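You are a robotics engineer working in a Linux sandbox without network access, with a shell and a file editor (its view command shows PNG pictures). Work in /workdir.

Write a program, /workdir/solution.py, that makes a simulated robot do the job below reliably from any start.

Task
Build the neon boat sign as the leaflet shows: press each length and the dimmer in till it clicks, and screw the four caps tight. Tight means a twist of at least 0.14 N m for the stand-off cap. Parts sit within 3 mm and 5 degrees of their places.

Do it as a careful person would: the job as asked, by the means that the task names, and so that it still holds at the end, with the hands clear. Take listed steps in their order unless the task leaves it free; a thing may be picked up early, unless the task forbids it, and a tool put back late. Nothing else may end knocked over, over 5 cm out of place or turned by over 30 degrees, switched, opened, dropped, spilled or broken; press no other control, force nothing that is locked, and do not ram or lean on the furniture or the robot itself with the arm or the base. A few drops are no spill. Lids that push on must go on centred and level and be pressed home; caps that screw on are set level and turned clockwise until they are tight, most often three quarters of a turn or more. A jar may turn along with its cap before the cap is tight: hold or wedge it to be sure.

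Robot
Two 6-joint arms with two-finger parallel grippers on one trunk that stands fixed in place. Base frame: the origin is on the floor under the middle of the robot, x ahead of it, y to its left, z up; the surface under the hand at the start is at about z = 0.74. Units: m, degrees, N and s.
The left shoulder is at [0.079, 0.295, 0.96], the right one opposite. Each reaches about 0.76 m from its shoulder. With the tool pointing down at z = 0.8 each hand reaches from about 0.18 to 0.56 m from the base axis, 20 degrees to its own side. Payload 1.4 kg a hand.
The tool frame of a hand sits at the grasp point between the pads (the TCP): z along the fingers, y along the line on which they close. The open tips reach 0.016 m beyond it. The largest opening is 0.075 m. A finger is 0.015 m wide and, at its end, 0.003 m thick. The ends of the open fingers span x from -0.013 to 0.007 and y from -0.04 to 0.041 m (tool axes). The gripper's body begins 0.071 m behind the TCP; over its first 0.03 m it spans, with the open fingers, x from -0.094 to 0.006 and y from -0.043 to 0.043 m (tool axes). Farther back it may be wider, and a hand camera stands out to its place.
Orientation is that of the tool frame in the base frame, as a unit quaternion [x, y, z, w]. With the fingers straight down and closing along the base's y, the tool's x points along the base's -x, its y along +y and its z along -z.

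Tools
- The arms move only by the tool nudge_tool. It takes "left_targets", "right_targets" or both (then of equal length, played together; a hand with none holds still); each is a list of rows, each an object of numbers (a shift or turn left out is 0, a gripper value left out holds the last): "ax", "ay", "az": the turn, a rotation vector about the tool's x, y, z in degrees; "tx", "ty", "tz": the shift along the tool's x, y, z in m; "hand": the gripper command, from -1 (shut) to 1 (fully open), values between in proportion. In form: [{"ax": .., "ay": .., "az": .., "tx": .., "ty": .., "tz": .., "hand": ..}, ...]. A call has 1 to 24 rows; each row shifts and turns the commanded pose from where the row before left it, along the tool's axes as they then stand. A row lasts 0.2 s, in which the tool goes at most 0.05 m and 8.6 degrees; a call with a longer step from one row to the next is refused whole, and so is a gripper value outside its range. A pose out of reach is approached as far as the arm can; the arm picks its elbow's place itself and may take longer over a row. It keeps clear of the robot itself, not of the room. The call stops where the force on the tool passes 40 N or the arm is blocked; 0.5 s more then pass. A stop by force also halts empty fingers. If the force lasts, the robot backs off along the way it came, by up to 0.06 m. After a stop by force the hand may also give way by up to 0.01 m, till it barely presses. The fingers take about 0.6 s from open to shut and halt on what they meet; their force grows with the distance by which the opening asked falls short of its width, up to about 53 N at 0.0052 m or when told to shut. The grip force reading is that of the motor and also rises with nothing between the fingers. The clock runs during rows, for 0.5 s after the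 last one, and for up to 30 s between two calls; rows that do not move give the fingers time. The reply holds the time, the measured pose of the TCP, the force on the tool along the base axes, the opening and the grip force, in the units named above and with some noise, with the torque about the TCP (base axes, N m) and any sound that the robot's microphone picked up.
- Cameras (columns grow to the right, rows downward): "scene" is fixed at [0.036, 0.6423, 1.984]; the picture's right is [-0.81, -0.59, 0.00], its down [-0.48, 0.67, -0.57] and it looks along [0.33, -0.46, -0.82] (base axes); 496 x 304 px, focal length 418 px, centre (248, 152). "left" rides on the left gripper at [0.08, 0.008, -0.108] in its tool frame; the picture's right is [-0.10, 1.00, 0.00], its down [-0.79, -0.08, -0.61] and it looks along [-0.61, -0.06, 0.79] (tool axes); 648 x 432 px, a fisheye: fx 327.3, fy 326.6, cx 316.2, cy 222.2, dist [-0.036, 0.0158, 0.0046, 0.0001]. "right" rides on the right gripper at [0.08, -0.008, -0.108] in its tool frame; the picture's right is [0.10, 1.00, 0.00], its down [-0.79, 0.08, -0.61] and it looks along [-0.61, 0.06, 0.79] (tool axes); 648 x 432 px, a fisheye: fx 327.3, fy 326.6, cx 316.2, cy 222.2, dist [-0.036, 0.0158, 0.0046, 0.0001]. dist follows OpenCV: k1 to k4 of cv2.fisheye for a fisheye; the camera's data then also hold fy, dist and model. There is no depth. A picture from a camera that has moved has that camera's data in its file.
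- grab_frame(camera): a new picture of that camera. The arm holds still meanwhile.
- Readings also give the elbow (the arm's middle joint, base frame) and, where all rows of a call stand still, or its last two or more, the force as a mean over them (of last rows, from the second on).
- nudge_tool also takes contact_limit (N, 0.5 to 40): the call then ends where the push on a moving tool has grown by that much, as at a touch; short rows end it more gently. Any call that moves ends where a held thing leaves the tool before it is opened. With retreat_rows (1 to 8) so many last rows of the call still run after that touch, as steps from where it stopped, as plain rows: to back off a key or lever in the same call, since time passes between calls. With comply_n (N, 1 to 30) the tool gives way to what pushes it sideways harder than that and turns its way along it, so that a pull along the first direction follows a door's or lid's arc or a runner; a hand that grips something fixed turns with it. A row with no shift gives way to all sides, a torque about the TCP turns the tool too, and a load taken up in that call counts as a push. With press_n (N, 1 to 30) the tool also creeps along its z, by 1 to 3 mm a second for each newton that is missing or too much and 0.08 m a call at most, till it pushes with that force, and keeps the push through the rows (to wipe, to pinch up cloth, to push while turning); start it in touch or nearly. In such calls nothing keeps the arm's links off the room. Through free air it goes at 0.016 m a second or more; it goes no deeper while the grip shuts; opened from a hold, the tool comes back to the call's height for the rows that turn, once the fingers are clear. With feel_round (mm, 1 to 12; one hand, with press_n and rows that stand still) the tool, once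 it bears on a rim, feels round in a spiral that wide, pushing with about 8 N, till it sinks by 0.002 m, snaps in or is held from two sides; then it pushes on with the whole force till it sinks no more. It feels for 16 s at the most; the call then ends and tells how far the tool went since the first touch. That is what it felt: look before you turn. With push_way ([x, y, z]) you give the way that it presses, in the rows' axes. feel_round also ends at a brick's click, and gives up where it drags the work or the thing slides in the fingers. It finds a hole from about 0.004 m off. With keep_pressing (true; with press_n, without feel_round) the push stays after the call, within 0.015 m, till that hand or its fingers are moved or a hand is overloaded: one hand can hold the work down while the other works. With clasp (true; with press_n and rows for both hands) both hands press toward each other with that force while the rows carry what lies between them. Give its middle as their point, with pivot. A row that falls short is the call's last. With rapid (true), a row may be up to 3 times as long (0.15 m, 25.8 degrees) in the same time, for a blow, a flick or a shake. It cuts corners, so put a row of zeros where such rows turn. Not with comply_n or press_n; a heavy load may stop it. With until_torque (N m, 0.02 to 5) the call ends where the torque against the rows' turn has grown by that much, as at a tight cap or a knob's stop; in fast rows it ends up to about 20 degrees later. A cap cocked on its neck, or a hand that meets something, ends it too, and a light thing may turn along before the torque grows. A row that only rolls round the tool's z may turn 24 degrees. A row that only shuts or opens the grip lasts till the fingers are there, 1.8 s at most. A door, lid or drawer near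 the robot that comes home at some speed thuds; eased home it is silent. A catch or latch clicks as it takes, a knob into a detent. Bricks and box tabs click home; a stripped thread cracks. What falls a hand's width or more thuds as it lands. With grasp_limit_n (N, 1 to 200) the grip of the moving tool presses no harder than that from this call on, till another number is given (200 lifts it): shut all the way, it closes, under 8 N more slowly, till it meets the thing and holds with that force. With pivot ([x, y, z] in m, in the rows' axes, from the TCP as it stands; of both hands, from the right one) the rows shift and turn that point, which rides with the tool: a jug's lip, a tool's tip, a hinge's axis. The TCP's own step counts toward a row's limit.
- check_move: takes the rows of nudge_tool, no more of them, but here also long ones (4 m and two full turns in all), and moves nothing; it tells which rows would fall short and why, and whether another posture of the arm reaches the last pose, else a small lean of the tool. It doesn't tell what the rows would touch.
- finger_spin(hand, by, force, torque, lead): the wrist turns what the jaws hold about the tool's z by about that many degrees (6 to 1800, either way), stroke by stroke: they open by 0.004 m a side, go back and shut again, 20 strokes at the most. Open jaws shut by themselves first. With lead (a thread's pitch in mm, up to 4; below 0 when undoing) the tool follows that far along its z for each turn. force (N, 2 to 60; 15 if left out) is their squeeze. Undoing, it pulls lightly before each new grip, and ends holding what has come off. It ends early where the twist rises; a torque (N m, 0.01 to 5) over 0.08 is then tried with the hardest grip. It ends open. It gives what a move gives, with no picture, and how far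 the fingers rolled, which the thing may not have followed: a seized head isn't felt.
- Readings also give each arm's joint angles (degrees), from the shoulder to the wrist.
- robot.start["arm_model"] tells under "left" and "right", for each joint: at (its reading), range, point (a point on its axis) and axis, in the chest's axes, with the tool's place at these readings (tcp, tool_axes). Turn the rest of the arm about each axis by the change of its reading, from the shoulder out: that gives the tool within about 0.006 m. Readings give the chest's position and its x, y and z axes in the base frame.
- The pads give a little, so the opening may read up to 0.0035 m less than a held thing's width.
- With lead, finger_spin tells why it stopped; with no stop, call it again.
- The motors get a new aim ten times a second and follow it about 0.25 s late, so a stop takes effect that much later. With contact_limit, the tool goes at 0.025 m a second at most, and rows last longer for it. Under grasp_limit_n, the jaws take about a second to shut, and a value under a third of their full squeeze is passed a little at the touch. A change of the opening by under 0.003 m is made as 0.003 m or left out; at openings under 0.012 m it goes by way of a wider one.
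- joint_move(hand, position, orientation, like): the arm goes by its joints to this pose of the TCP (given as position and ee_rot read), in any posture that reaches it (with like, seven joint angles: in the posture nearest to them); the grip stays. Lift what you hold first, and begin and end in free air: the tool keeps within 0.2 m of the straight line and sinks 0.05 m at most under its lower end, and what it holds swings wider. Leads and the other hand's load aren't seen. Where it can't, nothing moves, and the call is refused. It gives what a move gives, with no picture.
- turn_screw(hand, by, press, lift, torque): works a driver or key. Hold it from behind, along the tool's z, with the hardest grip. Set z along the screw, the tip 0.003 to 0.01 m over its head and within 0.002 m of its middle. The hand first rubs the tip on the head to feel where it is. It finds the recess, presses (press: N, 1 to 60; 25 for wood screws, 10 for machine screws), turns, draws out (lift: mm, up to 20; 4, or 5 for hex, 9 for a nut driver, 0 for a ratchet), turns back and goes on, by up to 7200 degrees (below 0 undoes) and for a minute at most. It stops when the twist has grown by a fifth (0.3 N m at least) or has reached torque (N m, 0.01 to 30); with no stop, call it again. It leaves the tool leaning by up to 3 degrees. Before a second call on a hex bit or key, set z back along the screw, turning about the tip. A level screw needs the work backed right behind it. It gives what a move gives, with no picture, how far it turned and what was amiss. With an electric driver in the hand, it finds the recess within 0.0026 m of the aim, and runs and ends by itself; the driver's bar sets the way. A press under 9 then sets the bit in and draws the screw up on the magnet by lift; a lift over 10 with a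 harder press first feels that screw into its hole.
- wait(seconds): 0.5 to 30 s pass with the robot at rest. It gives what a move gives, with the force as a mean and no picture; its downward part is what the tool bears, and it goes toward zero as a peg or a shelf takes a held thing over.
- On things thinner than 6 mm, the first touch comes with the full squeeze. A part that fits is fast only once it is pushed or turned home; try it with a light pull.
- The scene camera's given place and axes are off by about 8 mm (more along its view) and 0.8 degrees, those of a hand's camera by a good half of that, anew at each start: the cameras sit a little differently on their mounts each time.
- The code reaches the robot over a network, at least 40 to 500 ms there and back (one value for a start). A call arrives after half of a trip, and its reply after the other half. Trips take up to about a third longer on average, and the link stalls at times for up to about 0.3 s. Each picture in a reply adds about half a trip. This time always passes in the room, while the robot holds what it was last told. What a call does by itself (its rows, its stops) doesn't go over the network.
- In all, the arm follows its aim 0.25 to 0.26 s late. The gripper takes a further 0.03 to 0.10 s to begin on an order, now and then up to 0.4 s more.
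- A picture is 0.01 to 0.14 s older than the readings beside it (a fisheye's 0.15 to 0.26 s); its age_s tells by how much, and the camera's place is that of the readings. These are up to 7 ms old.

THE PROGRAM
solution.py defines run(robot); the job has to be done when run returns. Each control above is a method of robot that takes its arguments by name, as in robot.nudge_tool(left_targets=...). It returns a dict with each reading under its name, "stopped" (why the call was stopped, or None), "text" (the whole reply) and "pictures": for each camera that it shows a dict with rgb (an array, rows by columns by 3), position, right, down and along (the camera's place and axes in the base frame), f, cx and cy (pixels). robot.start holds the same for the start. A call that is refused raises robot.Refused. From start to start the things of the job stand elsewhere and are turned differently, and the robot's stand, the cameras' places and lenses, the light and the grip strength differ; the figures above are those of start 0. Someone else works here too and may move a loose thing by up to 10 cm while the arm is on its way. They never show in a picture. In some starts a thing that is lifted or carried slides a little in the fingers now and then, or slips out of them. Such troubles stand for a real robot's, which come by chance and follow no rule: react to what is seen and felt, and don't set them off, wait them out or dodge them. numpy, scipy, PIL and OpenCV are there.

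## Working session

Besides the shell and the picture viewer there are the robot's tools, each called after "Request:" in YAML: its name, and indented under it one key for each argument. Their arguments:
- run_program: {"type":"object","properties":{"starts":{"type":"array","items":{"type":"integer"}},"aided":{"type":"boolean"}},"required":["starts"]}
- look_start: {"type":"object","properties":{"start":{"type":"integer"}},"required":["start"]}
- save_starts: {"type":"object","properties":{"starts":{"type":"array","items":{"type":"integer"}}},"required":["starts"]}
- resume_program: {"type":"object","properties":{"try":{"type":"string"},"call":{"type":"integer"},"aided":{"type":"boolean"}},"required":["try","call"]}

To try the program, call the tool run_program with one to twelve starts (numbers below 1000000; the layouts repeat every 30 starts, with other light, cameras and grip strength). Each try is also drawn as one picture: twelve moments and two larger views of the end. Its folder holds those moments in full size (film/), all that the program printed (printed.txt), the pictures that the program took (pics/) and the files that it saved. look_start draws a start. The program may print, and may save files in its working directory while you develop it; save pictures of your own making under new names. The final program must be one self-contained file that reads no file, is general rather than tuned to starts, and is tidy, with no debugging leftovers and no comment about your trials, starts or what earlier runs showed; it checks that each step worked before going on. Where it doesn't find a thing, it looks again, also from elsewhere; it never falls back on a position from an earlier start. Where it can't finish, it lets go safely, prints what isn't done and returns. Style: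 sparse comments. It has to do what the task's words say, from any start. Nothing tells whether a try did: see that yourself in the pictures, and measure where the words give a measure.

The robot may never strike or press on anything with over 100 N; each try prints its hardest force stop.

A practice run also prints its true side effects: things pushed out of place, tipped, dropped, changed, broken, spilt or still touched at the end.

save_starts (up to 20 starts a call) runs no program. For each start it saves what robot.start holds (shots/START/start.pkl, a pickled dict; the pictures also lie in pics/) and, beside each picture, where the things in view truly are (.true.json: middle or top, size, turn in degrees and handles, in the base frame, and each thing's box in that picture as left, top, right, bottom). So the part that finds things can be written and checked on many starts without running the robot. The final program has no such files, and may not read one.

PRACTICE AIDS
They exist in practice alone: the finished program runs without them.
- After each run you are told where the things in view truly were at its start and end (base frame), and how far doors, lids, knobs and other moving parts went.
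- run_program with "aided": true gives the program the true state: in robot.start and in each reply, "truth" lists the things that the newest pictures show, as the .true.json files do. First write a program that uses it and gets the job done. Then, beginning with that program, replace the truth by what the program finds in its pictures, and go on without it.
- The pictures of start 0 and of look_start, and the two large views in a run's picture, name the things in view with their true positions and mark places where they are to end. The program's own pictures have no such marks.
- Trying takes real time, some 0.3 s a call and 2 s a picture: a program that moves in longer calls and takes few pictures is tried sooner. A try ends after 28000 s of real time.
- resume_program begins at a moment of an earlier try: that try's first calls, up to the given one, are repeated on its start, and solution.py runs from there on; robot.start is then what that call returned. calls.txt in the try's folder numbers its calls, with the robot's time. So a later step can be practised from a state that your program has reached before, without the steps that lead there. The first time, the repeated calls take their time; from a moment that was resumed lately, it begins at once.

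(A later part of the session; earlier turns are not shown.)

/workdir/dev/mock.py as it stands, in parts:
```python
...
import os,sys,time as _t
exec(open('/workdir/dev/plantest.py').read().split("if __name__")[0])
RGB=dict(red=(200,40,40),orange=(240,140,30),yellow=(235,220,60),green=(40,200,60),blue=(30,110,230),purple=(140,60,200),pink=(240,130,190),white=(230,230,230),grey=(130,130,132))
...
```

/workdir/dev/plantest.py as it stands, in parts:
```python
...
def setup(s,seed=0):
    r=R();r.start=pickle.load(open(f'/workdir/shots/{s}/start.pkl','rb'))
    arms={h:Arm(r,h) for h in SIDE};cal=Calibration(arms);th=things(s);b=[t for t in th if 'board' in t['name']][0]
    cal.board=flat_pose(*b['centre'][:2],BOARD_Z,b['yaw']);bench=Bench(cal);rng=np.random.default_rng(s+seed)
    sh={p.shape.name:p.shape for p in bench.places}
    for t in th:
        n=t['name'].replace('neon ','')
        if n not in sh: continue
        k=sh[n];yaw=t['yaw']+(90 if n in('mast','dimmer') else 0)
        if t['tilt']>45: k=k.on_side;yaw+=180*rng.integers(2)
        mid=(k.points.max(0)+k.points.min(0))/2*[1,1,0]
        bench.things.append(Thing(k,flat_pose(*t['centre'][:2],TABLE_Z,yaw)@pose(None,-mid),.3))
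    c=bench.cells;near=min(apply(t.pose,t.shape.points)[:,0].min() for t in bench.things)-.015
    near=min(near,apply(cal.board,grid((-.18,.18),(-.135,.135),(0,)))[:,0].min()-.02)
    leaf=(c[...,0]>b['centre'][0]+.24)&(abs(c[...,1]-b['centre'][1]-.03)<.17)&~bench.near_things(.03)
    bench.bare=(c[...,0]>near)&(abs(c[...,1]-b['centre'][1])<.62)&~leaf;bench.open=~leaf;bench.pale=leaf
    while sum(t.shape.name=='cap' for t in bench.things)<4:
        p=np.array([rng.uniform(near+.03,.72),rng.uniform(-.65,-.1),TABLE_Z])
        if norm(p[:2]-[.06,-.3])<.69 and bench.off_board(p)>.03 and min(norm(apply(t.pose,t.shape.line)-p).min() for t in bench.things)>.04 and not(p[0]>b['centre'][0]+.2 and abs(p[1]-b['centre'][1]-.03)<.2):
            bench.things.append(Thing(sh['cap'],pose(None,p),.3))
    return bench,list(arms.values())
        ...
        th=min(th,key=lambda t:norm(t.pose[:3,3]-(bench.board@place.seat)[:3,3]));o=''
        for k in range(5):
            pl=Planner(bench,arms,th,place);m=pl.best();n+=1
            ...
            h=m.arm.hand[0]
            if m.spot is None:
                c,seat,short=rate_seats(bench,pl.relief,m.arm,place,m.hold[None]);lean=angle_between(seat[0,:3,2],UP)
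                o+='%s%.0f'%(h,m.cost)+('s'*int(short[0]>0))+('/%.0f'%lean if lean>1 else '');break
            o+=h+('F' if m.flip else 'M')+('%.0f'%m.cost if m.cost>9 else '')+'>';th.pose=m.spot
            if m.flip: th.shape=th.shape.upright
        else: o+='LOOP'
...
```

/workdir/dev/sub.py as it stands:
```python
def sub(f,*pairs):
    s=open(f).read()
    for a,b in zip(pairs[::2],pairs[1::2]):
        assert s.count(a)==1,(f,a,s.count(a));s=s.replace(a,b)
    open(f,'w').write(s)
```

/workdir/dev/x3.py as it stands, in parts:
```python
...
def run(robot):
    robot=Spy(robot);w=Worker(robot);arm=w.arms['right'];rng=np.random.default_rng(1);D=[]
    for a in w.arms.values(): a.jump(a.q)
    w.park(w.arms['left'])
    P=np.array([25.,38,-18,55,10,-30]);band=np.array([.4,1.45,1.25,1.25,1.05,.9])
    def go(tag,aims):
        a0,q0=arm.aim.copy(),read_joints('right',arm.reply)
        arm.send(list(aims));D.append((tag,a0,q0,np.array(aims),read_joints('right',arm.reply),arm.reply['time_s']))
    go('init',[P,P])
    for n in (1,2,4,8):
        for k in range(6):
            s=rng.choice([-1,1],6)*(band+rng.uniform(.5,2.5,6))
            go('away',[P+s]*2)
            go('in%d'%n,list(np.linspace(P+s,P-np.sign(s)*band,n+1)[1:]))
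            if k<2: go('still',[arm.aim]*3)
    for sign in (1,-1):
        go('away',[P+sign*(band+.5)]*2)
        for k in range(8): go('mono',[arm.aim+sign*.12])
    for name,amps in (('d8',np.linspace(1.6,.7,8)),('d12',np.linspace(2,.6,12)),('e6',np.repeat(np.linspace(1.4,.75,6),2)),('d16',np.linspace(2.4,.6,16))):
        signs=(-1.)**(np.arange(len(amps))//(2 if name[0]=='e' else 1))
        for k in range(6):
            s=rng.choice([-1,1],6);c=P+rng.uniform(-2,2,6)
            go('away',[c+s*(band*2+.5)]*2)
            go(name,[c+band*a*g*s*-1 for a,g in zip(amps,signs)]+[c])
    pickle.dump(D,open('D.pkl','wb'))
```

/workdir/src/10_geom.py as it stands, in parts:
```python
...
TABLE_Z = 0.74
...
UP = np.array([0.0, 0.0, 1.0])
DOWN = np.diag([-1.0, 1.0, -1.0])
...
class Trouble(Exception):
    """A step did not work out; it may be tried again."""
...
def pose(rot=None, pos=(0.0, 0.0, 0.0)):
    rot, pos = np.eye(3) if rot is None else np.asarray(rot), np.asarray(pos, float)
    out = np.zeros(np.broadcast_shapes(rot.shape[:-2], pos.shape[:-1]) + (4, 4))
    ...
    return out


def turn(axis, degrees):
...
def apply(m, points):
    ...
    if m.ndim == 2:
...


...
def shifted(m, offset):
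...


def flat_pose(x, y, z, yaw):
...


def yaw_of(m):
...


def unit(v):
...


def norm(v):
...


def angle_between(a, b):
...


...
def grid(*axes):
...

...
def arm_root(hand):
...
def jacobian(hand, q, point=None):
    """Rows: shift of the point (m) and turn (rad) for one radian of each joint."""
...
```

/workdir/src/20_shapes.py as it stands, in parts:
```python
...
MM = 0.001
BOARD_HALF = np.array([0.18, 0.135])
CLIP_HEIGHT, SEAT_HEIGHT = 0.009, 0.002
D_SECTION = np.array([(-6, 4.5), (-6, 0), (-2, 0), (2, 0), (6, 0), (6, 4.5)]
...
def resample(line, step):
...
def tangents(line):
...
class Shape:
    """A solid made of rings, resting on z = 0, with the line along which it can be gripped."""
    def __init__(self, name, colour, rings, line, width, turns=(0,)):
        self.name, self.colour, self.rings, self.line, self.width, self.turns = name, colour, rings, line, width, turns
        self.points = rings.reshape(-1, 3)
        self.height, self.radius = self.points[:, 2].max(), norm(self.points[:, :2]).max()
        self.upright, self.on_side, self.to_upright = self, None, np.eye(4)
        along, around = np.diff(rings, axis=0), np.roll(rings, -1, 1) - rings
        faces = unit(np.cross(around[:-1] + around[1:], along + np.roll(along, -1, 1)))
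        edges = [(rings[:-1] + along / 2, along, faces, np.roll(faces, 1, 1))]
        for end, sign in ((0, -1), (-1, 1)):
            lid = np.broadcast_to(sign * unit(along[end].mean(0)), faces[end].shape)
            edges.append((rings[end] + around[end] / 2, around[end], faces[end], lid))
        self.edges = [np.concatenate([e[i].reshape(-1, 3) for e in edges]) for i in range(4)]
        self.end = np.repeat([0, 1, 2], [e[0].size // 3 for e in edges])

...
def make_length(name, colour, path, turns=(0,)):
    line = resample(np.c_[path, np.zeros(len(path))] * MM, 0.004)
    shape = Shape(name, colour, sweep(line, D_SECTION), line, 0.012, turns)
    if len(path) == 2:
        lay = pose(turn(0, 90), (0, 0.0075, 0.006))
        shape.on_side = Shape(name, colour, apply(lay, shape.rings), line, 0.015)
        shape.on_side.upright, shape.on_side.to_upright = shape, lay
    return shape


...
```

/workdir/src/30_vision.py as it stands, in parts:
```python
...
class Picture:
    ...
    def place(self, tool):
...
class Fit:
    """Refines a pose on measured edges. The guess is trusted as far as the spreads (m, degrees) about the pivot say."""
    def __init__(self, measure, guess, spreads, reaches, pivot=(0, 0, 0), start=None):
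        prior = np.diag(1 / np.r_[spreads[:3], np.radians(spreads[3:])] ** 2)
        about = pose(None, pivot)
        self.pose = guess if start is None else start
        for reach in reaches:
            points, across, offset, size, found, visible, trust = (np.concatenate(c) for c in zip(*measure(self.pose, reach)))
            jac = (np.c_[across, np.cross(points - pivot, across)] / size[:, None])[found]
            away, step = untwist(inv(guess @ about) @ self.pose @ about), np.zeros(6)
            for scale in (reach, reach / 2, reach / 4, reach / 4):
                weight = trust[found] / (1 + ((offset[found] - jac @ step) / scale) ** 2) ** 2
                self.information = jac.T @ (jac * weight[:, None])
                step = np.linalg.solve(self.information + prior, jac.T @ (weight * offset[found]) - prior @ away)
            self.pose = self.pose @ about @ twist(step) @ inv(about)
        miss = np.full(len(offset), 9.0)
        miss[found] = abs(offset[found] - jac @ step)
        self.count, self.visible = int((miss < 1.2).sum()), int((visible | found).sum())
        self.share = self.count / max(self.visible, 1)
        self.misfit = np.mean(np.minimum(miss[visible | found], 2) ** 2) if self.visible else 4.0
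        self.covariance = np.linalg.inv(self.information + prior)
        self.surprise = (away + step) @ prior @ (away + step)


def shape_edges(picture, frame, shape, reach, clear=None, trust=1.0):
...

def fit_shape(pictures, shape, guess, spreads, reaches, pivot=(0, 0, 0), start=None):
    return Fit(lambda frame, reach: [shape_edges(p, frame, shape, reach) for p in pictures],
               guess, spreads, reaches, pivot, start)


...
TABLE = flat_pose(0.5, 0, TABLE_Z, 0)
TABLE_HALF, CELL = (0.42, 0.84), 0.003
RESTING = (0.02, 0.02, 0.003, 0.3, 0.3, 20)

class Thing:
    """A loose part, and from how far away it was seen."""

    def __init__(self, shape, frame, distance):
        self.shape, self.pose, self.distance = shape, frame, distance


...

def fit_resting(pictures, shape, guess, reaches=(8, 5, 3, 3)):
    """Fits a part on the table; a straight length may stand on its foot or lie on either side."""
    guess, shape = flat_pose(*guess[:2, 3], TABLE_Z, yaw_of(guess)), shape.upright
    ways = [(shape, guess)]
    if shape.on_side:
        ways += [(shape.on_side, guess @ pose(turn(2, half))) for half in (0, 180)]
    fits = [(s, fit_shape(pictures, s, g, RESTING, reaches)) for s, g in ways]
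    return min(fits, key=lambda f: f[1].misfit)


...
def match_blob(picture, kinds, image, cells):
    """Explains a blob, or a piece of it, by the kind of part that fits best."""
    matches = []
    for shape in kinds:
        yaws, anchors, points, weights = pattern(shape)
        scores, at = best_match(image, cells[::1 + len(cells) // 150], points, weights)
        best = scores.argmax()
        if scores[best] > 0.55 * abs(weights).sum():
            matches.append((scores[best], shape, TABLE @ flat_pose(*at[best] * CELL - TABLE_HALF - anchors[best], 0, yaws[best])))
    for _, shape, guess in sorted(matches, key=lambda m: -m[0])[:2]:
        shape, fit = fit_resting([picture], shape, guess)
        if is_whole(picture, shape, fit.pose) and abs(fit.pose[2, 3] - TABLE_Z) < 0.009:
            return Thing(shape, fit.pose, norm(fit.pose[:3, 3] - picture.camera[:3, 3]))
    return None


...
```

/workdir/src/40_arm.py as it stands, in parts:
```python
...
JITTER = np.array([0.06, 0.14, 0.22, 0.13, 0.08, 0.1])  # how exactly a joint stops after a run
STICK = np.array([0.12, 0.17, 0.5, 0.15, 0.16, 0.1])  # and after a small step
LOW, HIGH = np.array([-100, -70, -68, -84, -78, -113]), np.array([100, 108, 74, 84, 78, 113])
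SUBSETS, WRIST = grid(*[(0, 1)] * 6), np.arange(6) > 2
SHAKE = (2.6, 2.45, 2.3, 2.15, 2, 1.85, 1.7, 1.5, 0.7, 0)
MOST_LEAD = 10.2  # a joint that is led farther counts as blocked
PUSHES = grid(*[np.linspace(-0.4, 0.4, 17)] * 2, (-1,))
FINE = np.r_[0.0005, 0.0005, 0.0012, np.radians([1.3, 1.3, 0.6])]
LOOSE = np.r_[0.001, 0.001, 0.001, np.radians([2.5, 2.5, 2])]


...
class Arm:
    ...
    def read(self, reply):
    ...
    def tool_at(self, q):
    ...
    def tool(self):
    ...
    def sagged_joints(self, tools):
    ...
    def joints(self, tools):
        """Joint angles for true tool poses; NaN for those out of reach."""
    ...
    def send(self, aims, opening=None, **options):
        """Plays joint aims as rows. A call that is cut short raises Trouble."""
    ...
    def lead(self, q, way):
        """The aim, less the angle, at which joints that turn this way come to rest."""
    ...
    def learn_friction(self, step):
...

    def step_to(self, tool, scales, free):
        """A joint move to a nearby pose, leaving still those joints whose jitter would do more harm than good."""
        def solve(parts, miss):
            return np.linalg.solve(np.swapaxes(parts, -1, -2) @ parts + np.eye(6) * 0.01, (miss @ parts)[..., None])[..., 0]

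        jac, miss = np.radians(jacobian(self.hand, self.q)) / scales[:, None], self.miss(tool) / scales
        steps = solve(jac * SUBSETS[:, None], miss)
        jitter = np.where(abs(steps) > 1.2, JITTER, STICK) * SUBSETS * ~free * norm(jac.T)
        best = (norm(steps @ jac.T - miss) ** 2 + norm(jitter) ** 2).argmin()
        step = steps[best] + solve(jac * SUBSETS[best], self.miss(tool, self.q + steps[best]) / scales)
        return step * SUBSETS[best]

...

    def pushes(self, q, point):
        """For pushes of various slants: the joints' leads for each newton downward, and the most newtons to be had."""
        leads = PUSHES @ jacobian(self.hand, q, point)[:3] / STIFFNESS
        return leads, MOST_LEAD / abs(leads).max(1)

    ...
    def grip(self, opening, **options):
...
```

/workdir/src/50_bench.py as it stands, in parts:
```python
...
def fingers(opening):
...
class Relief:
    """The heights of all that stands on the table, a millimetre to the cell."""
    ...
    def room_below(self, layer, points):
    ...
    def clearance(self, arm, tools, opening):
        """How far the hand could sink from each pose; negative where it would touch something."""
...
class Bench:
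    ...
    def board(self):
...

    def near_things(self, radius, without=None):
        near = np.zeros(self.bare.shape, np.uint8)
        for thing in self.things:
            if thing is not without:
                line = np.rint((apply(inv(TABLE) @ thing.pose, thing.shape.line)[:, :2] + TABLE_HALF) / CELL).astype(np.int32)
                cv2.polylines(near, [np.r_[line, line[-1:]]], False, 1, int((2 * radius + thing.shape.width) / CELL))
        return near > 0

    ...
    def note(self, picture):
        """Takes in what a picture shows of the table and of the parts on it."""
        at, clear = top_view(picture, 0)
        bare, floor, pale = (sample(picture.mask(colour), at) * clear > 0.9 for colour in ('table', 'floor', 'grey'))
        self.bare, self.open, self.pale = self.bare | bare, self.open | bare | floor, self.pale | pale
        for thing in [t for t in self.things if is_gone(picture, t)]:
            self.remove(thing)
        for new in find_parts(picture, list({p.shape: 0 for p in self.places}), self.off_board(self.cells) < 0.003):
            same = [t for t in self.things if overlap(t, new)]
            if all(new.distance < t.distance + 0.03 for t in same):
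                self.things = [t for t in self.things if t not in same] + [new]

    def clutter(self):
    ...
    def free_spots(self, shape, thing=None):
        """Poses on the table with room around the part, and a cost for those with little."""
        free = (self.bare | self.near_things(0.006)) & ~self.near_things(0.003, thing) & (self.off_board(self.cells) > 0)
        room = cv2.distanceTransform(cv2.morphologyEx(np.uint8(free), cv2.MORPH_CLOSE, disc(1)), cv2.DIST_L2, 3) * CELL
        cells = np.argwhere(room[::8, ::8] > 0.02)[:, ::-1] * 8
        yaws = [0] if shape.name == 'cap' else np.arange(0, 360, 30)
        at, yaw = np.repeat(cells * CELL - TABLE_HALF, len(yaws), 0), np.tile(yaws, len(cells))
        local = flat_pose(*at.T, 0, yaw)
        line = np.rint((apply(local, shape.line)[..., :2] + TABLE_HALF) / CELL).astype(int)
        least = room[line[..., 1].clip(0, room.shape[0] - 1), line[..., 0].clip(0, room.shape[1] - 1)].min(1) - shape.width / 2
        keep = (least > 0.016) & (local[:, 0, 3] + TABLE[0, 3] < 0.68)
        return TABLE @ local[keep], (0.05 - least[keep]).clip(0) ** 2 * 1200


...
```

```bash
cd /workdir; cp -r src tmp/src_015; python3 - <<'E'
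exec(open('dev/sub.py').read())
sub('src/20_shapes.py','CLIP_HEIGHT, SEAT_HEIGHT = 0.009, 0.002','CLIP_HEIGHT, SEAT_HEIGHT = 0.0105, 0.002',
"self.upright, self.on_side, self.to_upright = self, None, np.eye(4)","self.upright, self.on_side = self, None",
"""        lay = pose(turn(0, 90), (0, 0.0075, 0.006))
        shape.on_side = Shape(name, colour, apply(lay, shape.rings), line, 0.015)
        shape.on_side.upright, shape.on_side.to_upright = shape, lay
""","""        foot_to_the_left = pose(turn(0, 90), (0, 0.0075, 0.006))
        shape.on_side = Shape(name, colour, apply(foot_to_the_left, shape.rings), line, 0.015)
        shape.on_side.upright = shape
""")
sub('src/30_vision.py',"""        self.misfit = np.mean(np.minimum(miss[visible | found], 2) ** 2) if self.visible else 4.0
""","""        self.misfit = np.mean(np.minimum(miss[visible | found], 2) ** 2) if self.visible else 4.0
""",
"RESTING = (0.02, 0.02, 0.003, 0.3, 0.3, 20)","RESTING = (0.02, 0.02, 0.004, 0.3, 0.3, 20)",
'''    """A loose part, and from how far away it was seen."""

    def __init__(self, shape, frame, distance):
        self.shape, self.pose, self.distance = shape, frame, distance
''','''    """A loose part: from how far away it was seen, and the places that it has been found not to fit."""

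    def __init__(self, shape, frame, distance=0.6):
        self.shape, self.pose, self.distance = shape, on_table(frame), distance
        self.foot_known, self.misfits = False, []


def on_table(frame):
    return flat_pose(*frame[:2, 3], TABLE_Z, yaw_of(frame))
''',
'''    """Fits a part on the table; a straight length may stand on its foot or lie on either side."""
    guess, shape = flat_pose(*guess[:2, 3], TABLE_Z, yaw_of(guess)), shape.upright
''','''    """Fits a part on the table in each way that it may rest: on its foot, or, if straight, on either side."""
    guess, shape = on_table(guess), shape.upright
''',
'''    fits = [(s, fit_shape(pictures, s, g, RESTING, reaches)) for s, g in ways]
    return min(fits, key=lambda f: f[1].misfit)
''','''    return [(s, fit_shape([picture], s, g, RESTING, reaches)) for s, g in ways]


def likeliest(ways):
    return min(ways, key=lambda way: way[1].misfit)
''',"def fit_resting(pictures, shape","def fit_resting(picture, shape",
"shape, fit = fit_resting([picture], shape, guess)","shape, fit = likeliest(fit_resting(picture, shape, guess))")
s=open('src/30_vision.py').read()
s=s.replace('''def fit_shape(pictures, shape, guess, spreads, reaches, pivot=(0, 0, 0), start=None):
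    return Fit(lambda frame, reach: [shape_edges(p, frame, shape, reach) for p in pictures],
               guess, spreads, reaches, pivot, start)''','''def fit_shape(picture, shape, guess, spreads, reaches, pivot=(0, 0, 0), start=None):
    return Fit(lambda frame, reach: [shape_edges(picture, frame, shape, reach)], guess, spreads, reaches, pivot, start)''').replace('fit_shape([picture], s,','fit_shape(picture, s,')
open('src/30_vision.py','w').write(s)

s=open('src/40_arm.py').read()
a=s.index('    def step_to(');b=s.index('    def pushes(')
s=s[:a]+'''    def step_to(self, tool, weights):
        """A joint move to a nearby pose, leaving still those joints whose jitter would do more harm than good."""
        def solve(parts, miss):
            return np.linalg.solve(np.swapaxes(parts, -1, -2) @ parts + np.eye(6) * 0.01, (miss @ parts)[..., None])[..., 0]

        jac, miss = weights @ np.radians(jacobian(self.hand, self.q)), weights @ self.miss(tool)
        steps = solve(jac * SUBSETS[:, None], miss)
        jitter = np.where(abs(steps) > 1.2, JITTER, STICK) * SUBSETS * norm(jac.T)
        best = (norm(steps @ jac.T - miss) ** 2 + norm(jitter) ** 2).argmin()
        step = steps[best] + solve(jac * SUBSETS[best], weights @ self.miss(tool, self.q + steps[best]))
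        return step * SUBSETS[best]

    def creep(self, step):
        """A short, slow move: takes up the slack in the joints that have to turn, then turns them together."""
        if not np.all((self.q + step > LOW - 2) & (self.q + step < HIGH + 2)):
            raise Trouble('a pose is out of reach')
        way, middle = np.sign(step), self.lead(self.q, 0)
        start = self.q + np.where(way == 0, middle + 0.85 * (self.aim - self.q - middle), self.lead(self.q, way))
        start = np.where((way * (self.aim - start) > 0) & (abs(step) < 0.5), self.aim, start)
        aims = np.linspace(start, start + step, int(abs(step).max() / 1.2) + 2)
        self.send([*aims[int(abs(start - self.aim).max() < 0.6):], aims[-1]])
        self.learn_friction(step)

    def ease(self, tool, weights=LOOSE):
        self.creep(self.step_to(tool, weights))

    def settle(self, tool, weights=LOOSE, within=1.8, tries=4):
        """Creeps up on a nearby pose, till the weighted miss is small enough."""
        for _ in range(tries):
            if abs(weights @ self.miss(tool)).max() < within or not self.step_to(tool, weights).any():
                break
            self.ease(tool, weights)

    def nod(self, q, depth):
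        """The turn of the shoulder alone that lowers the tool so far: the one move that keeps to its line."""
        return SHOULDER * np.degrees(depth / -jacobian(self.hand, q)[2, 1])

    def raised(self, tool, height):
        q = self.joints(tool)
        if np.isnan(q).any():
            raise Trouble('a pose is out of reach')
        return self.tool_at(q - self.nod(q, height))

    def sink_to(self, tool, beyond):
        self.creep(self.nod(self.q, beyond - self.miss(tool)[2]))

    def aiming_weights(self, points):
        """Weighs a miss by what it does to these points, and hardly at all along the way that the shoulder lowers them."""
        levers = np.asarray(points) - self.tool[:3, 3]
        shifts = [np.c_[np.eye(3), np.cross(np.eye(3), lever).T] / TOLERANCE[:, None] for lever in levers]
        weights = np.concatenate(shifts + [np.eye(6)[3:] / np.radians(2)])
        way = unit(weights @ jacobian(self.hand, self.q)[:, 1])
        return weights - 0.7 * np.outer(way, way @ weights)

'''+s[b:]
s=s.replace('''SUBSETS, WRIST = grid(*[(0, 1)] * 6), np.arange(6) > 2
SHAKE = (2.6, 2.45, 2.3, 2.15, 2, 1.85, 1.7, 1.5, 0.7, 0)
''','''SUBSETS, SHOULDER = grid(*[(0, 1)] * 6), np.eye(6)[1]
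''').replace('''FINE = np.r_[0.0005, 0.0005, 0.0012, np.radians([1.3, 1.3, 0.6])]
LOOSE = np.r_[0.001, 0.001, 0.001, np.radians([2.5, 2.5, 2])]
''','''TOLERANCE = np.array([0.0005, 0.0005, 0.0012])
LOOSE = np.diag(1 / np.r_[0.001, 0.001, 0.001, np.radians([2.5, 2.5, 2])])
''')
open('src/40_arm.py','w').write(s)
E
cat > src/60_plan.py <<'E'
# ---------------------------------------------------------------- planning grasps

PITCHES = (-30, -15, 0, 12, 24, 33, 41, 47, 52)
PAD = np.array([(x, 0, z) for x, z in grid(np.arange(-20, 6.5, 0.5), np.arange(0, 16.1, 0.5)) if x > -4.5 - 0.9 * (16 - z)]) * MM
GAP = 0.0045  # between an open finger and the part
HOVER = 0.04
DRAG = np.array([0, 0.026, -0.007])  # rolls a length from its side onto its foot


class Grasps:
    """Tool poses in a part's frame, before and after the fingers have squared it up, with openings and costs."""

    def __init__(self, shape, askew=False):
        rolls, skews = ((0, -10, 10, -20, 20), (0, -16, 16, -30, 30)) if askew else ((0,), (0,))
        if len(shape.line) == 1:
            sites, headings, skews = np.zeros((15, 3)), np.arange(0, 180, 12), (0,)
        else:
            line = resample(shape.line, 0.002)
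            picks = np.unique(np.linspace(2, len(line) - 3, min(len(line) - 4, 25)).round().astype(int))
            sites, headings = line[picks], np.degrees(np.arctan2(*tangents(line)[picks, 1::-1].T))
        tips = (0.0025, 0.009) if 0.015 < shape.radius < 0.032 and not askew else (0.0025,)
        site, about, pitch, roll, skew, tip = grid(range(len(sites)), (0, 180), PITCHES, rolls, skews, tips).T
        self.sites, headings, slant = sites[site.astype(int)], headings[site.astype(int)], np.sin(np.radians(abs(roll)))
        self.opening = (shape.width + 0.011 * np.sin(np.radians(abs(skew)))) / np.cos(np.radians(skew)) + 2 * GAP
        tip = np.maximum(tip, 0.0012 + ((self.opening - shape.width) / 2 + 0.0027) * slant)
        middles = {}
        for angle in PITCHES:
            pad = PAD @ (turn(1, -angle) @ DOWN).T
            middles[angle] = pad[pad[:, 2] < pad[:, 2].min() + 0.0065, 0].mean(), pad[:, 2].min()
        ahead, lowest = np.array([middles[angle] for angle in pitch]).T
        rise = (tip + shape.width / 2 * slant - 0.007) / np.cos(np.radians(roll)) - lowest
        centre = pose(turn(2, headings), self.sites + 0.007 * UP)
        hand = pose(turn(2, about)) @ pose(turn(1, -pitch) @ DOWN, np.c_[-ahead, 0 * rise, rise])
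        self.tools, self.squared = centre @ pose(turn(2, skew) @ turn(0, roll)) @ hand, centre @ hand
        off_centre = norm(self.sites - shape.line.mean(0))
        self.cost = (((pitch - 5) / 38) ** 2 + 2 * (pitch > 50) + (tip > 0.008) + (skew / 14) ** 2 + (roll / 9) ** 2
                     + (off_centre / 0.06) ** 2 + grip_flaws(shape, self.sites))


def grip_flaws(shape, sites):
    """Costs for gripping in a tight bend or at the very end."""
    if len(shape.line) == 1:
        return 0
    line = resample(shape.line, 0.002)
    near = norm(sites[:, None] - line) < 0.008
    along = tangents(line)
    bend = np.array([angle_between(along[n][0], along[n][-1]) for n in near])
    return (bend / 40) ** 2 + 0.25 * (8 - near.sum(1)).clip(0) ** 1.5


grasps_for = functools.cache(Grasps)


@functools.cache
def touches_for(shape):
    """Poses in which the shut fingertips lie on a length's upper side, near its foot, and leave it room to roll."""
    heading, pitch, along = grid(np.arange(0, 360, 15), PITCHES, (-0.3, 0, 0.3)).T
    rot = turn(2, heading) @ turn(1, -pitch) @ DOWN
    points = apply(pose(rot), fingers(0))
    flat, early, late = (points @ turn(0, -angle)[:, 2] for angle in (0, 20, 60))
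    rows, corner = np.arange(len(rot)), early.argmin(1)
    clear = (flat.min(1) > flat[rows, corner] - 0.001) & (late.min(1) > late[rows, corner] - 0.001)
    tools = pose(rot, along[:, None] * shape.line[-1] + (0, 0.0035, 0.012) - points[rows, corner])
    return tools[clear], (((pitch - 5) / 38) ** 2 + 2 * abs(along))[clear]


def strain(arm, tools, lift=HOVER):
    """A cost for joints near their limits, at the poses or above them; infinite out of reach."""
    cost = 0
    for q in (arm.sagged_joints(tools), arm.sagged_joints(shifted(tools, lift * UP))):
        margin = np.nan_to_num(np.minimum(q - LOW, HIGH - q), nan=-1)
        near = np.sum((1 - margin / (12, 12, 22, 12, 12, 12)).clip(0) ** 2, -1)
        cost = np.maximum(cost, np.where(margin.min(-1) > 3, 4 * near + (q[..., 5] / 130) ** 2, np.inf))
    return cost


def clearances(relief, arm, tools, openings, wanted):
    """The hand's clearance at the wanted poses, each with its opening."""
    room = np.full(wanted.shape, -1.0)
    openings = np.broadcast_to(openings, wanted.shape)
    for opening in np.unique(openings[wanted]):
        chosen = wanted & (openings == opening)
        room[chosen] = relief.clearance(arm, tools[chosen], opening)
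    return room


def rate(relief, arm, tools, openings):
    cost = strain(arm, tools)
    return np.where(clearances(relief, arm, tools, openings, np.isfinite(cost)) > 0.0005, cost, np.inf)


def rate_seats(bench, relief, arm, place, holds):
    """For tool poses in the part's frame: the cost of seating it, the part's pose there, and how far short of home it stays."""
    shape = place.shape
    yaw, lean = grid(shape.turns, (0, -5, 5, -10, 10, -15, 15) if shape.on_side else (0,)).T
    seats = bench.board @ place.seat @ pose(turn(2, yaw) @ turn(0, lean), np.outer(0.006 * np.sin(np.radians(abs(lean))), UP))
    tools = seats @ holds[:, None]
    cost = strain(arm, tools) + 0.8 * (lean != 0) + (lean / 9) ** 2
    room = np.minimum(*(clearances(relief, arm, tools, shape.width + gap, np.isfinite(cost)) for gap in (0, 0.006)))
    short = (0.0008 - room).clip(0)
    cost = np.where(short < 0.0075, cost + 1.5 * (short > 0), np.inf)
    best = cost.argmin(1)
    rows = np.arange(len(holds))
    return cost[rows, best], seats[best], short[rows, best]


def longest_stroke(relief, arm, seat, hold):
    """A cap's poses along the longest clockwise turn that the hand can give it from this grip."""
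    caps = seat @ pose(turn(2, -np.arange(0, 720, 7.5)))
    free = rate(relief, arm, caps @ hold, 0.032) < 3
    return caps[max(np.split(np.arange(len(free)), np.flatnonzero(~free)), key=len)[1:]]


def lever(place, sites):
    """How far a grip lies from the line between the clips."""
    return norm(sites[:, None, :2] - np.linspace(place.clips[0], place.clips[-1], 7)[2:-2]).min(1)


def diverse(cost, grasps, count):
    """Indices of cheap grasps that differ from one another."""
    chosen, cost = [], cost.copy()
    while len(chosen) < count and np.isfinite(cost.min()):
        chosen.append(cost.argmin())
        alike = np.einsum('ij,nij->n', grasps.tools[chosen[-1], :3, :3], grasps.tools[:, :3, :3]) > 2.9
        cost[alike] += 1.5
        cost[chosen[-1]] = np.inf
    return chosen


def set_down(shape, hold):
    """The tool's pose, from a spot on the table, at which the held part or a finger meets the table."""
    points = np.r_[shape.points, apply(hold, fingers(shape.width + 0.003))]
    return shifted(hold, -points[:, 2].min() * UP)


class Move:
    """What an arm is to do with a loose part: 'seat' it, 'roll' it onto its foot, or 'carry' it to a spot on the table."""

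    def __init__(self, kind, cost, arm, thing, hold, squared=None, opening=0, spot=None):
        self.kind, self.cost, self.arm, self.thing = kind, cost, arm, thing
        self.hold, self.squared, self.opening, self.spot = hold, squared, opening, spot


def cheapest(moves):
    return min((move for move in moves if move and np.isfinite(move.cost)), key=lambda move: move.cost, default=None)


class Planner:
    """Plans the next move that brings a loose part to its place."""

    def __init__(self, bench, arms, thing, place):
        self.bench, self.arms, self.thing, self.place = bench, arms, thing, place
        self.relief, self.emptied = Relief(bench), Relief(bench, thing)
        self.final = grasps_for(place.shape)
        self.seat_costs = {arm: self.final.cost + self.seating(arm) for arm in arms}

    def seating(self, arm):
        if self.place.shape.name == 'cap':
            seat, holds = self.bench.board @ self.place.seat, self.final.tools[:len(PITCHES)]
            steps = np.array([len(longest_stroke(self.relief, arm, seat, hold)) for hold in holds])
            return np.resize(np.where(steps > 4, 20 / np.maximum(steps, 1), np.inf), len(self.final.cost))
        cost = rate_seats(self.bench, self.relief, arm, self.place, self.final.tools)[0]
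        return cost + (lever(self.place, self.final.sites) / 0.025) ** 2

    def best(self):
        if self.thing.shape is not self.place.shape:
            return cheapest(map(self.roll, self.arms)) or self.carry(False)
        direct = cheapest(map(self.direct, self.arms))
        if direct and direct.cost < min(cost.min() for cost in self.seat_costs.values()) + 3.5:
            return direct
        return cheapest([direct, self.carry(True)]) or self.carry(False)

    def direct(self, arm):
        cost = rate(self.relief, arm, self.thing.pose @ self.final.tools, self.final.opening) + self.seat_costs[arm]
        best = cost.argmin()
        return Move('seat', cost[best], arm, self.thing, self.final.tools[best], self.final.squared[best], self.final.opening[best])

    def roll(self, arm):
        shape, lies = self.thing.shape, self.thing.pose
        swept = apply(lies, shape.line[:, None] + np.outer(np.arange(0, 0.026, 0.004), (0, 1, 0)))
        if self.emptied.room_below(self.emptied.fine, swept.reshape(-1, 3)) < -0.002 or not self.bench.is_on_table(swept):
            return None
        holds, cost = touches_for(shape)
        cost = cost + np.max([rate(self.emptied, arm, lies @ shifted(holds, t * DRAG), 0) for t in (0, 0.5, 1, 1.2)], 0)
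        return Move('roll', cost.min(), arm, self.thing, holds[cost.argmin()])

    def carry(self, last):
        """A move on the table: the last one before seating, or else one toward a handier spot."""
        shape, (spots, crowded) = self.thing.shape, self.bench.free_spots(self.thing.shape, self.thing)
        finals = [(arm, i) for arm in self.arms for i in diverse(self.seat_costs[arm], self.final, 4)]
        if not finals or not len(spots):
            return None
        if last:
            after = np.array([self.seat_costs[arm][i] + strain(arm, spots @ self.final.tools[i]) for arm, i in finals])
        else:
            root = arm_root(min(finals, key=lambda f: self.seat_costs[f[0]][f[1]])[0].hand)
            after = (abs(norm(spots[:, :2, 3] - root[:2]) - 0.36)[None] / 0.05) ** 1.5
        worth = after.min(0) + crowded + 2 * norm(spots[:, :2, 3] - self.thing.pose[:2, 3])
        order = np.argsort(worth)[:np.isfinite(worth).sum()]
        spots, worth, follow = spots[order], worth[order], after.argmin(0)[order]
        grasps, options = grasps_for(shape, True), []
        for arm in self.arms:
            picks = grasps.cost + rate(self.relief, arm, self.thing.pose @ grasps.tools, grasps.opening)
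            for index in diverse(picks, grasps, 4):
                hold = set_down(shape, grasps.squared[index])
                cost = picks[index] + worth + strain(arm, spots @ hold)
                options += [(cost[s], arm, index, hold, s) for s in np.argsort(cost)[:150] if np.isfinite(cost[s])]
        for cost, arm, index, hold, s in sorted(options, key=lambda o: o[0]):
            checks = [(arm, hold)] + [(a, self.final.tools[i]) for a, i in finals[follow[s]:follow[s] + last]]
            if all(self.emptied.clearance(a, shifted(spots[s] @ h, MM * UP), shape.width + 0.01) > 0 for a, h in checks):
                return Move('carry', cost + 2.5, arm, self.thing, grasps.tools[index], grasps.squared[index],
                            grasps.opening[index], spots[s])
        return None
E
python3 - <<'E'
exec(open('/workdir/dev/sub.py').read())
sub('/workdir/src/50_bench.py','''    def near_things(self''','''    def is_on_table(self, points):
        cells = np.rint((points[..., :2] - TABLE[:2, 3] + TABLE_HALF) / CELL).astype(int)
        table = self.bare | self.near_things(0.015)
        return table[cells[..., 1].clip(0, len(table) - 1), cells[..., 0].clip(0, table.shape[1] - 1)].mean() > 0.95

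    def near_things(self''',
'''                self.things = [t for t in self.things if t not in same] + [new]
''','''                new.misfits = [place for t in same for place in t.misfits]
                self.things = [t for t in self.things if t not in same] + [new]
''',
"keep = (least > 0.016) &","keep = (least > (0.021 if shape is not shape.upright else 0.016)) &")
sub('/workdir/dev/plantest.py',"if m.spot is None:\n                c,seat,short","if m.kind=='seat' and place.shape.name=='cap':\n                o+='%s%.0f:%d'%(h,m.cost,7.5*len(longest_stroke(pl.relief,m.arm,bench.board@place.seat,m.hold))-7.5);break\n            if m.kind=='seat':\n                c,seat,short",
"""o+=h+('F' if m.flip else 'M')+('%.0f'%m.cost if m.cost>9 else '')+'>';th.pose=m.spot
            if m.flip: th.shape=th.shape.upright""","""o+=h+('R' if m.kind=='roll' else 'M')+('%.0f'%m.cost if m.cost>9 else '')+'>';th.pose=th.pose@pose(None,(0,.012,0)) if m.kind=='roll' else m.spot
            if m.kind=='roll': th.shape=th.shape.upright""","for k in range(5)","for k in range(6)","yaw+=180*rng.integers(2)","pass")
E
export OMP_NUM_THREADS=1; (python3 dev/plantest.py 0 1 2 3 4 5 6 7 8 9 10 11 12 13 14 > tmp/pt1.txt 2>&1 &) ; timeout 500 python3 dev/plantest.py 15 16 17 18 19 20 21 22 23 24 25 26 27 28 29 > tmp/pt2.txt 2>&1; cat tmp/pt1.txt tmp/pt2.txt | sed 's/wave/w/g;s/hull/h/;s/mast/ma/;s/deck/d/;s/penn/p/;s/main/ms/;s/hori/ho/;s/long/lg/;s/shor/sg/;s/gull/g/g;s/dimm/di/;s/cap/c/g'
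```

```text
0 28 9s w:r0 w:rM>r1 h:l0 d:lR>l1 ma:l1 p:lR>lM10>r4/10 jib:l1 ms:l3 ho:rR>r0 sun:rM>r1 lg:lR>l1 sg:lR>l1 g:r2 g:r3 di:l1 c:r1:202 c:r4:67 c:r1:142 c:rM>l2:97
1 26 8s w:r0 w:r0 h:l2 d:lR>l1 ma:lR>r0 p:lM>rR>r1 jib:r1 ms:r1 ho:rR>r0 sun:r4 lg:lR>l0 sg:lR>l1 g:r1 g:r4 di:r2 c:r2:90 c:r2:232 c:r2:135 c:r1:172
2 26 8s w:r0 w:r0 h:lM>l1 d:lR>lM>l0 ma:l0 p:lR>l3 jib:l1 ms:l2 ho:rR>r0 sun:r2 lg:lR>l1 sg:lR>l1 g:r2 g:r2 di:l1 c:r1:232 c:r1:225 c:r1:210 c:r2:97
3 25 8s w:r3s w:r0 h:r0 d:lR>l0 ma:r0 p:lR>r4s jib:l4 ms:r1 ho:rR>r0 sun:r1 lg:lR>lM>r1 sg:lR>l3 g:r2 g:r2 di:l1 c:r1:232 c:r1:225 c:r1:202 c:r1:150
4 25 5s w:r0 w:r0 h:l0 d:lR>l1 ma:l1 p:lR>l7/15 jib:l2 ms:l3 ho:rR>r0 sun:r3 lg:lR>l2 sg:lR>l1 g:r2 g:r2 di:l1 c:r1:232 c:r2:127 c:r2:150 c:rM>l2:82
5 26 8s w:r0 w:r2 h:r1 d:lR>l0 ma:l1 p:lR>l3 jib:lM>r1 ms:l1 ho:rR>r0 sun:r4s lg:lR>l2 sg:lR>l1 g:r1 g:rM>r1 di:l2 c:r4:30 c:r1:187 c:r2:90 c:r3:82
6 26 6s w:r1 w:r1 h:l1 d:lR>r0 ma:lR>l0 p:lR>l3 jib:l2 ms:l2 ho:rR>r0 sun:r3 lg:lR>l1 sg:lR>l1 g:r1 g:r2 di:l0 c:r1:232 c:r2:150 c:r1:135 c:rM13>l1:150
7 27 7s w:r0 w:r1 h:l0 d:rR>r0 ma:lR>l0 p:lR>l6/15 jib:l1 ms:l3 ho:rR>r1 sun:r1 lg:lR>l3s sg:lR>l1 g:rM>r2 g:r2 di:l1 c:r1:225 c:r2:120 c:r1:120 c:rM>l2:97
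8 33 13s w:r1 w:r1 h:r0 d:lM>lR>l0 ma:lM>rM>rM>rM>rM>rM>LOOP p:lR>lM>r1 jib:l1 ms:r1 ho:rR>r0 sun:r1 lg:lR>l1 sg:rR>r1 g:r1 g:rM>r1 di:l1 c:r1:232 c:r1:225 c:r1:225 c:rM>r2:105
9 31 12s w:l1 w:r0 h:lM>l1 d:rM>rR>r0 ma:lR>l0 p:rM>rM>rM>rM>rM>rM>LOOP jib:l1 ms:l1 ho:rR>r1 sun:r1 lg:lR>l0 sg:lR>l1 g:r2 g:r2 di:l1 c:r1:232 c:r1:195 c:r2:105 c:r2:97
10 27 9s w:r0 w:rM>r1 h:r0 d:lR>l0 ma:r0 p:lR>lM>r3/5 jib:l1 ms:lM>r1 ho:rR>r1 sun:r1 lg:lR>l4s sg:lR>l3 g:r4s g:r2 di:l1 c:r1:225 c:r2:135 c:r1:187 c:r3:67
11 27 7s w:l0 w:r1 h:l0 d:lR>l2 ma:lR>l1 p:lR>NOSEAT jib:l4 ms:l4 ho:rR>r0 sun:r1 lg:rR>r0 sg:lR>l1 g:r2 g:rM>r2 di:l1 c:r2:180 c:r2:97 c:r2:97 c:rM>l2:90
12 26 7s w:r1 w:r1 h:l1 d:rR>l0 ma:l0 p:lR>l4/10 jib:l1 ms:l1 ho:rR>r1 sun:r1 lg:lR>l0 sg:lR>l1 g:rM>r2 g:r2 di:l1 c:r2:180 c:r2:120 c:r2:90 c:rM>l2:105
13 25 7s w:r1 w:r1 h:r1 d:l0 ma:l1 p:lR>l7/15 jib:lM>l1 ms:l3 ho:r1 sun:r1 lg:lR>l1 sg:lR>r1 g:rM>r2 g:r2 di:l1 c:r1:225 c:r2:127 c:r1:165 c:rM>l2:97
14 26 9s w:r4s w:r0 h:l0 d:lR>l0 ma:r0 p:lR>l3 jib:l3 ms:lM>r1 ho:rR>r1 sun:r1 lg:lR>lM>l1 sg:lR>l1 g:r2 g:r1 di:l1 c:r1:232 c:r1:210 c:r2:120 c:r2:82
15 26 10s w:r0 w:rM>r0 h:l0 d:l0 ma:r0 p:lR>l2 jib:l2 ms:r1 ho:rR>r1 sun:rM14>r1 lg:lR>l1 sg:lR>l1 g:r2s g:r1 di:lM>l1 c:r1:232 c:r1:202 c:r1:225 c:r2:127
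16 29 10s w:r1 w:r1 h:r0 d:l1 ma:lR>l3/5 p:lR>r5/15 jib:lM>r1 ms:l3 ho:rR>r1 sun:rM>r1 lg:lR>lM>r1 sg:lR>lM>r1 g:r2 g:rM>r2 di:l1 c:r1:225 c:NONE c:r1:225 c:r3:75
17 29 10s w:r1 w:r1 h:l0 d:lM14>lR>l0 ma:l1 p:lR>l6/15 jib:lM>l1 ms:l2 ho:rR>rM>r0 sun:r2 lg:lR>l1 sg:lR>l1 g:rM>r2 g:r2 di:l1 c:r1:225 c:r2:105 c:r1:135 c:rM>l2:90
18 26 8s w:r0 w:r1 h:l0 d:lR>l0 ma:lR>l0 p:lR>l1 jib:lM>l1 ms:l1 ho:rR>r1 sun:r1 lg:lR>l1 sg:lR>l1 g:r2 g:r2 di:l1 c:r1:120 c:r2:187 c:r1:127 c:r3:105
19 28 10s w:r1 w:r0 h:l1 d:lR>l0 ma:r1 p:lR>lM>r3/10 jib:l1 ms:r1 ho:rM12>rR>r1 sun:r1 lg:lR>lM>r1 sg:lR>l4/5 g:r2 g:rM>r1 di:l1 c:r1:225 c:r1:120 c:r2:180 c:r3:82
20 32 12s w:r1 w:r1 h:lM>r1 d:lR>lM>r1 ma:lR>r0 p:lR>l1 jib:lM>r1 ms:lM>r1 ho:rR>r0 sun:rM11>l1 lg:lR>r1 sg:lR>l3/5 g:r1 g:r2 di:lM>r1 c:r2:112 c:r1:195 c:r1:225 c:rM>r1:232
21 25 7s w:l1 w:r0 h:l1 d:lR>l3 ma:l0 p:lR>l1 jib:l1 ms:l1 ho:rR>r0 sun:r1 lg:lR>l0 sg:lR>l1 g:l2 g:r2 di:l1 c:r1:225 c:r1:172 c:r3:67 c:rM>l1:217
22 28 10s w:r1 w:r1 h:r1 d:l1 ma:lR>l4/10 p:lM14>lR>r5/10 jib:lM>l1 ms:r2 ho:rR>r2 sun:r1 lg:lR>lM>r1 sg:lR>lM>r1 g:r3 g:r2 di:l1 c:r1:225 c:r2:120 c:r1:217 c:r3:52
23 25 7s w:l0 w:r1 h:l1 d:l1 ma:lR>l0 p:lR>lM>l1 jib:l1 ms:l1 ho:rR>r0 sun:r1 lg:lR>l0 sg:lR>l1 g:r2 g:r3 di:l1 c:r1:120 c:r1:225 c:r1:195 c:r4:45
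24 29 10s w:l0 w:r1 h:l0 d:lR>l0 ma:lR>r0 p:lR>l2 jib:lM>l1 ms:r1 ho:rR>r0 sun:r1 lg:lR>l1 sg:lR>lM>r1 g:rM>r1 g:r4 di:l1 c:r1:217 c:r1:195 c:r1:127 c:rM>r2:112
25 26 7s w:l0 w:r1 h:l1 d:l0 ma:l0 p:lR>l2 jib:lM>l1 ms:l2 ho:rR>r0 sun:r1 lg:lR>l1 sg:lR>l1 g:rM>r2 g:r2 di:l1 c:r1:232 c:r3:82 c:r1:142 c:rM>l1:150
26 28 9s w:l0 w:r1 h:l0 d:lR>l1 ma:lR>l1 p:rR>r4/10 jib:lM>l1 ms:l3 ho:rR>r5 sun:r1 lg:lR>lM13>r1 sg:lR>l2 g:r4s g:r2 di:NONE c:r1:180 c:r2:135 c:r1:217 c:rM>l2:105
27 26 9s w:l4s w:r1 h:r0 d:lR>l0 ma:l1 p:lR>lM>r1 jib:l1 ms:r2 ho:rR>r0 sun:r1 lg:lR>l1 sg:lR>l1 g:r2 g:rM>r1 di:l1 c:r1:232 c:r1:195 c:r1:217 c:r2:97
28 28 9s w:r1 w:r3s h:lM>l1 d:lR>l1 ma:rM>rR>r0 p:lR>l1 jib:lM>l1 ms:l1 ho:rR>r1 sun:r3s lg:lR>l0 sg:lR>l1 g:r2 g:r3 di:l2 c:r2:90 c:r1:120 c:r3:82 c:r4:37
29 27 7s w:l0 w:r1 h:l1 d:lR>l0 ma:lM>lR>l0 p:lR>l5/15 jib:l2 ms:l3 ho:rR>r1 sun:r1 lg:lR>l0 sg:lR>l1 g:r2 g:r2 di:l1 c:r1:225 c:r1:120 c:r2:120 c:rM>l2:112
```

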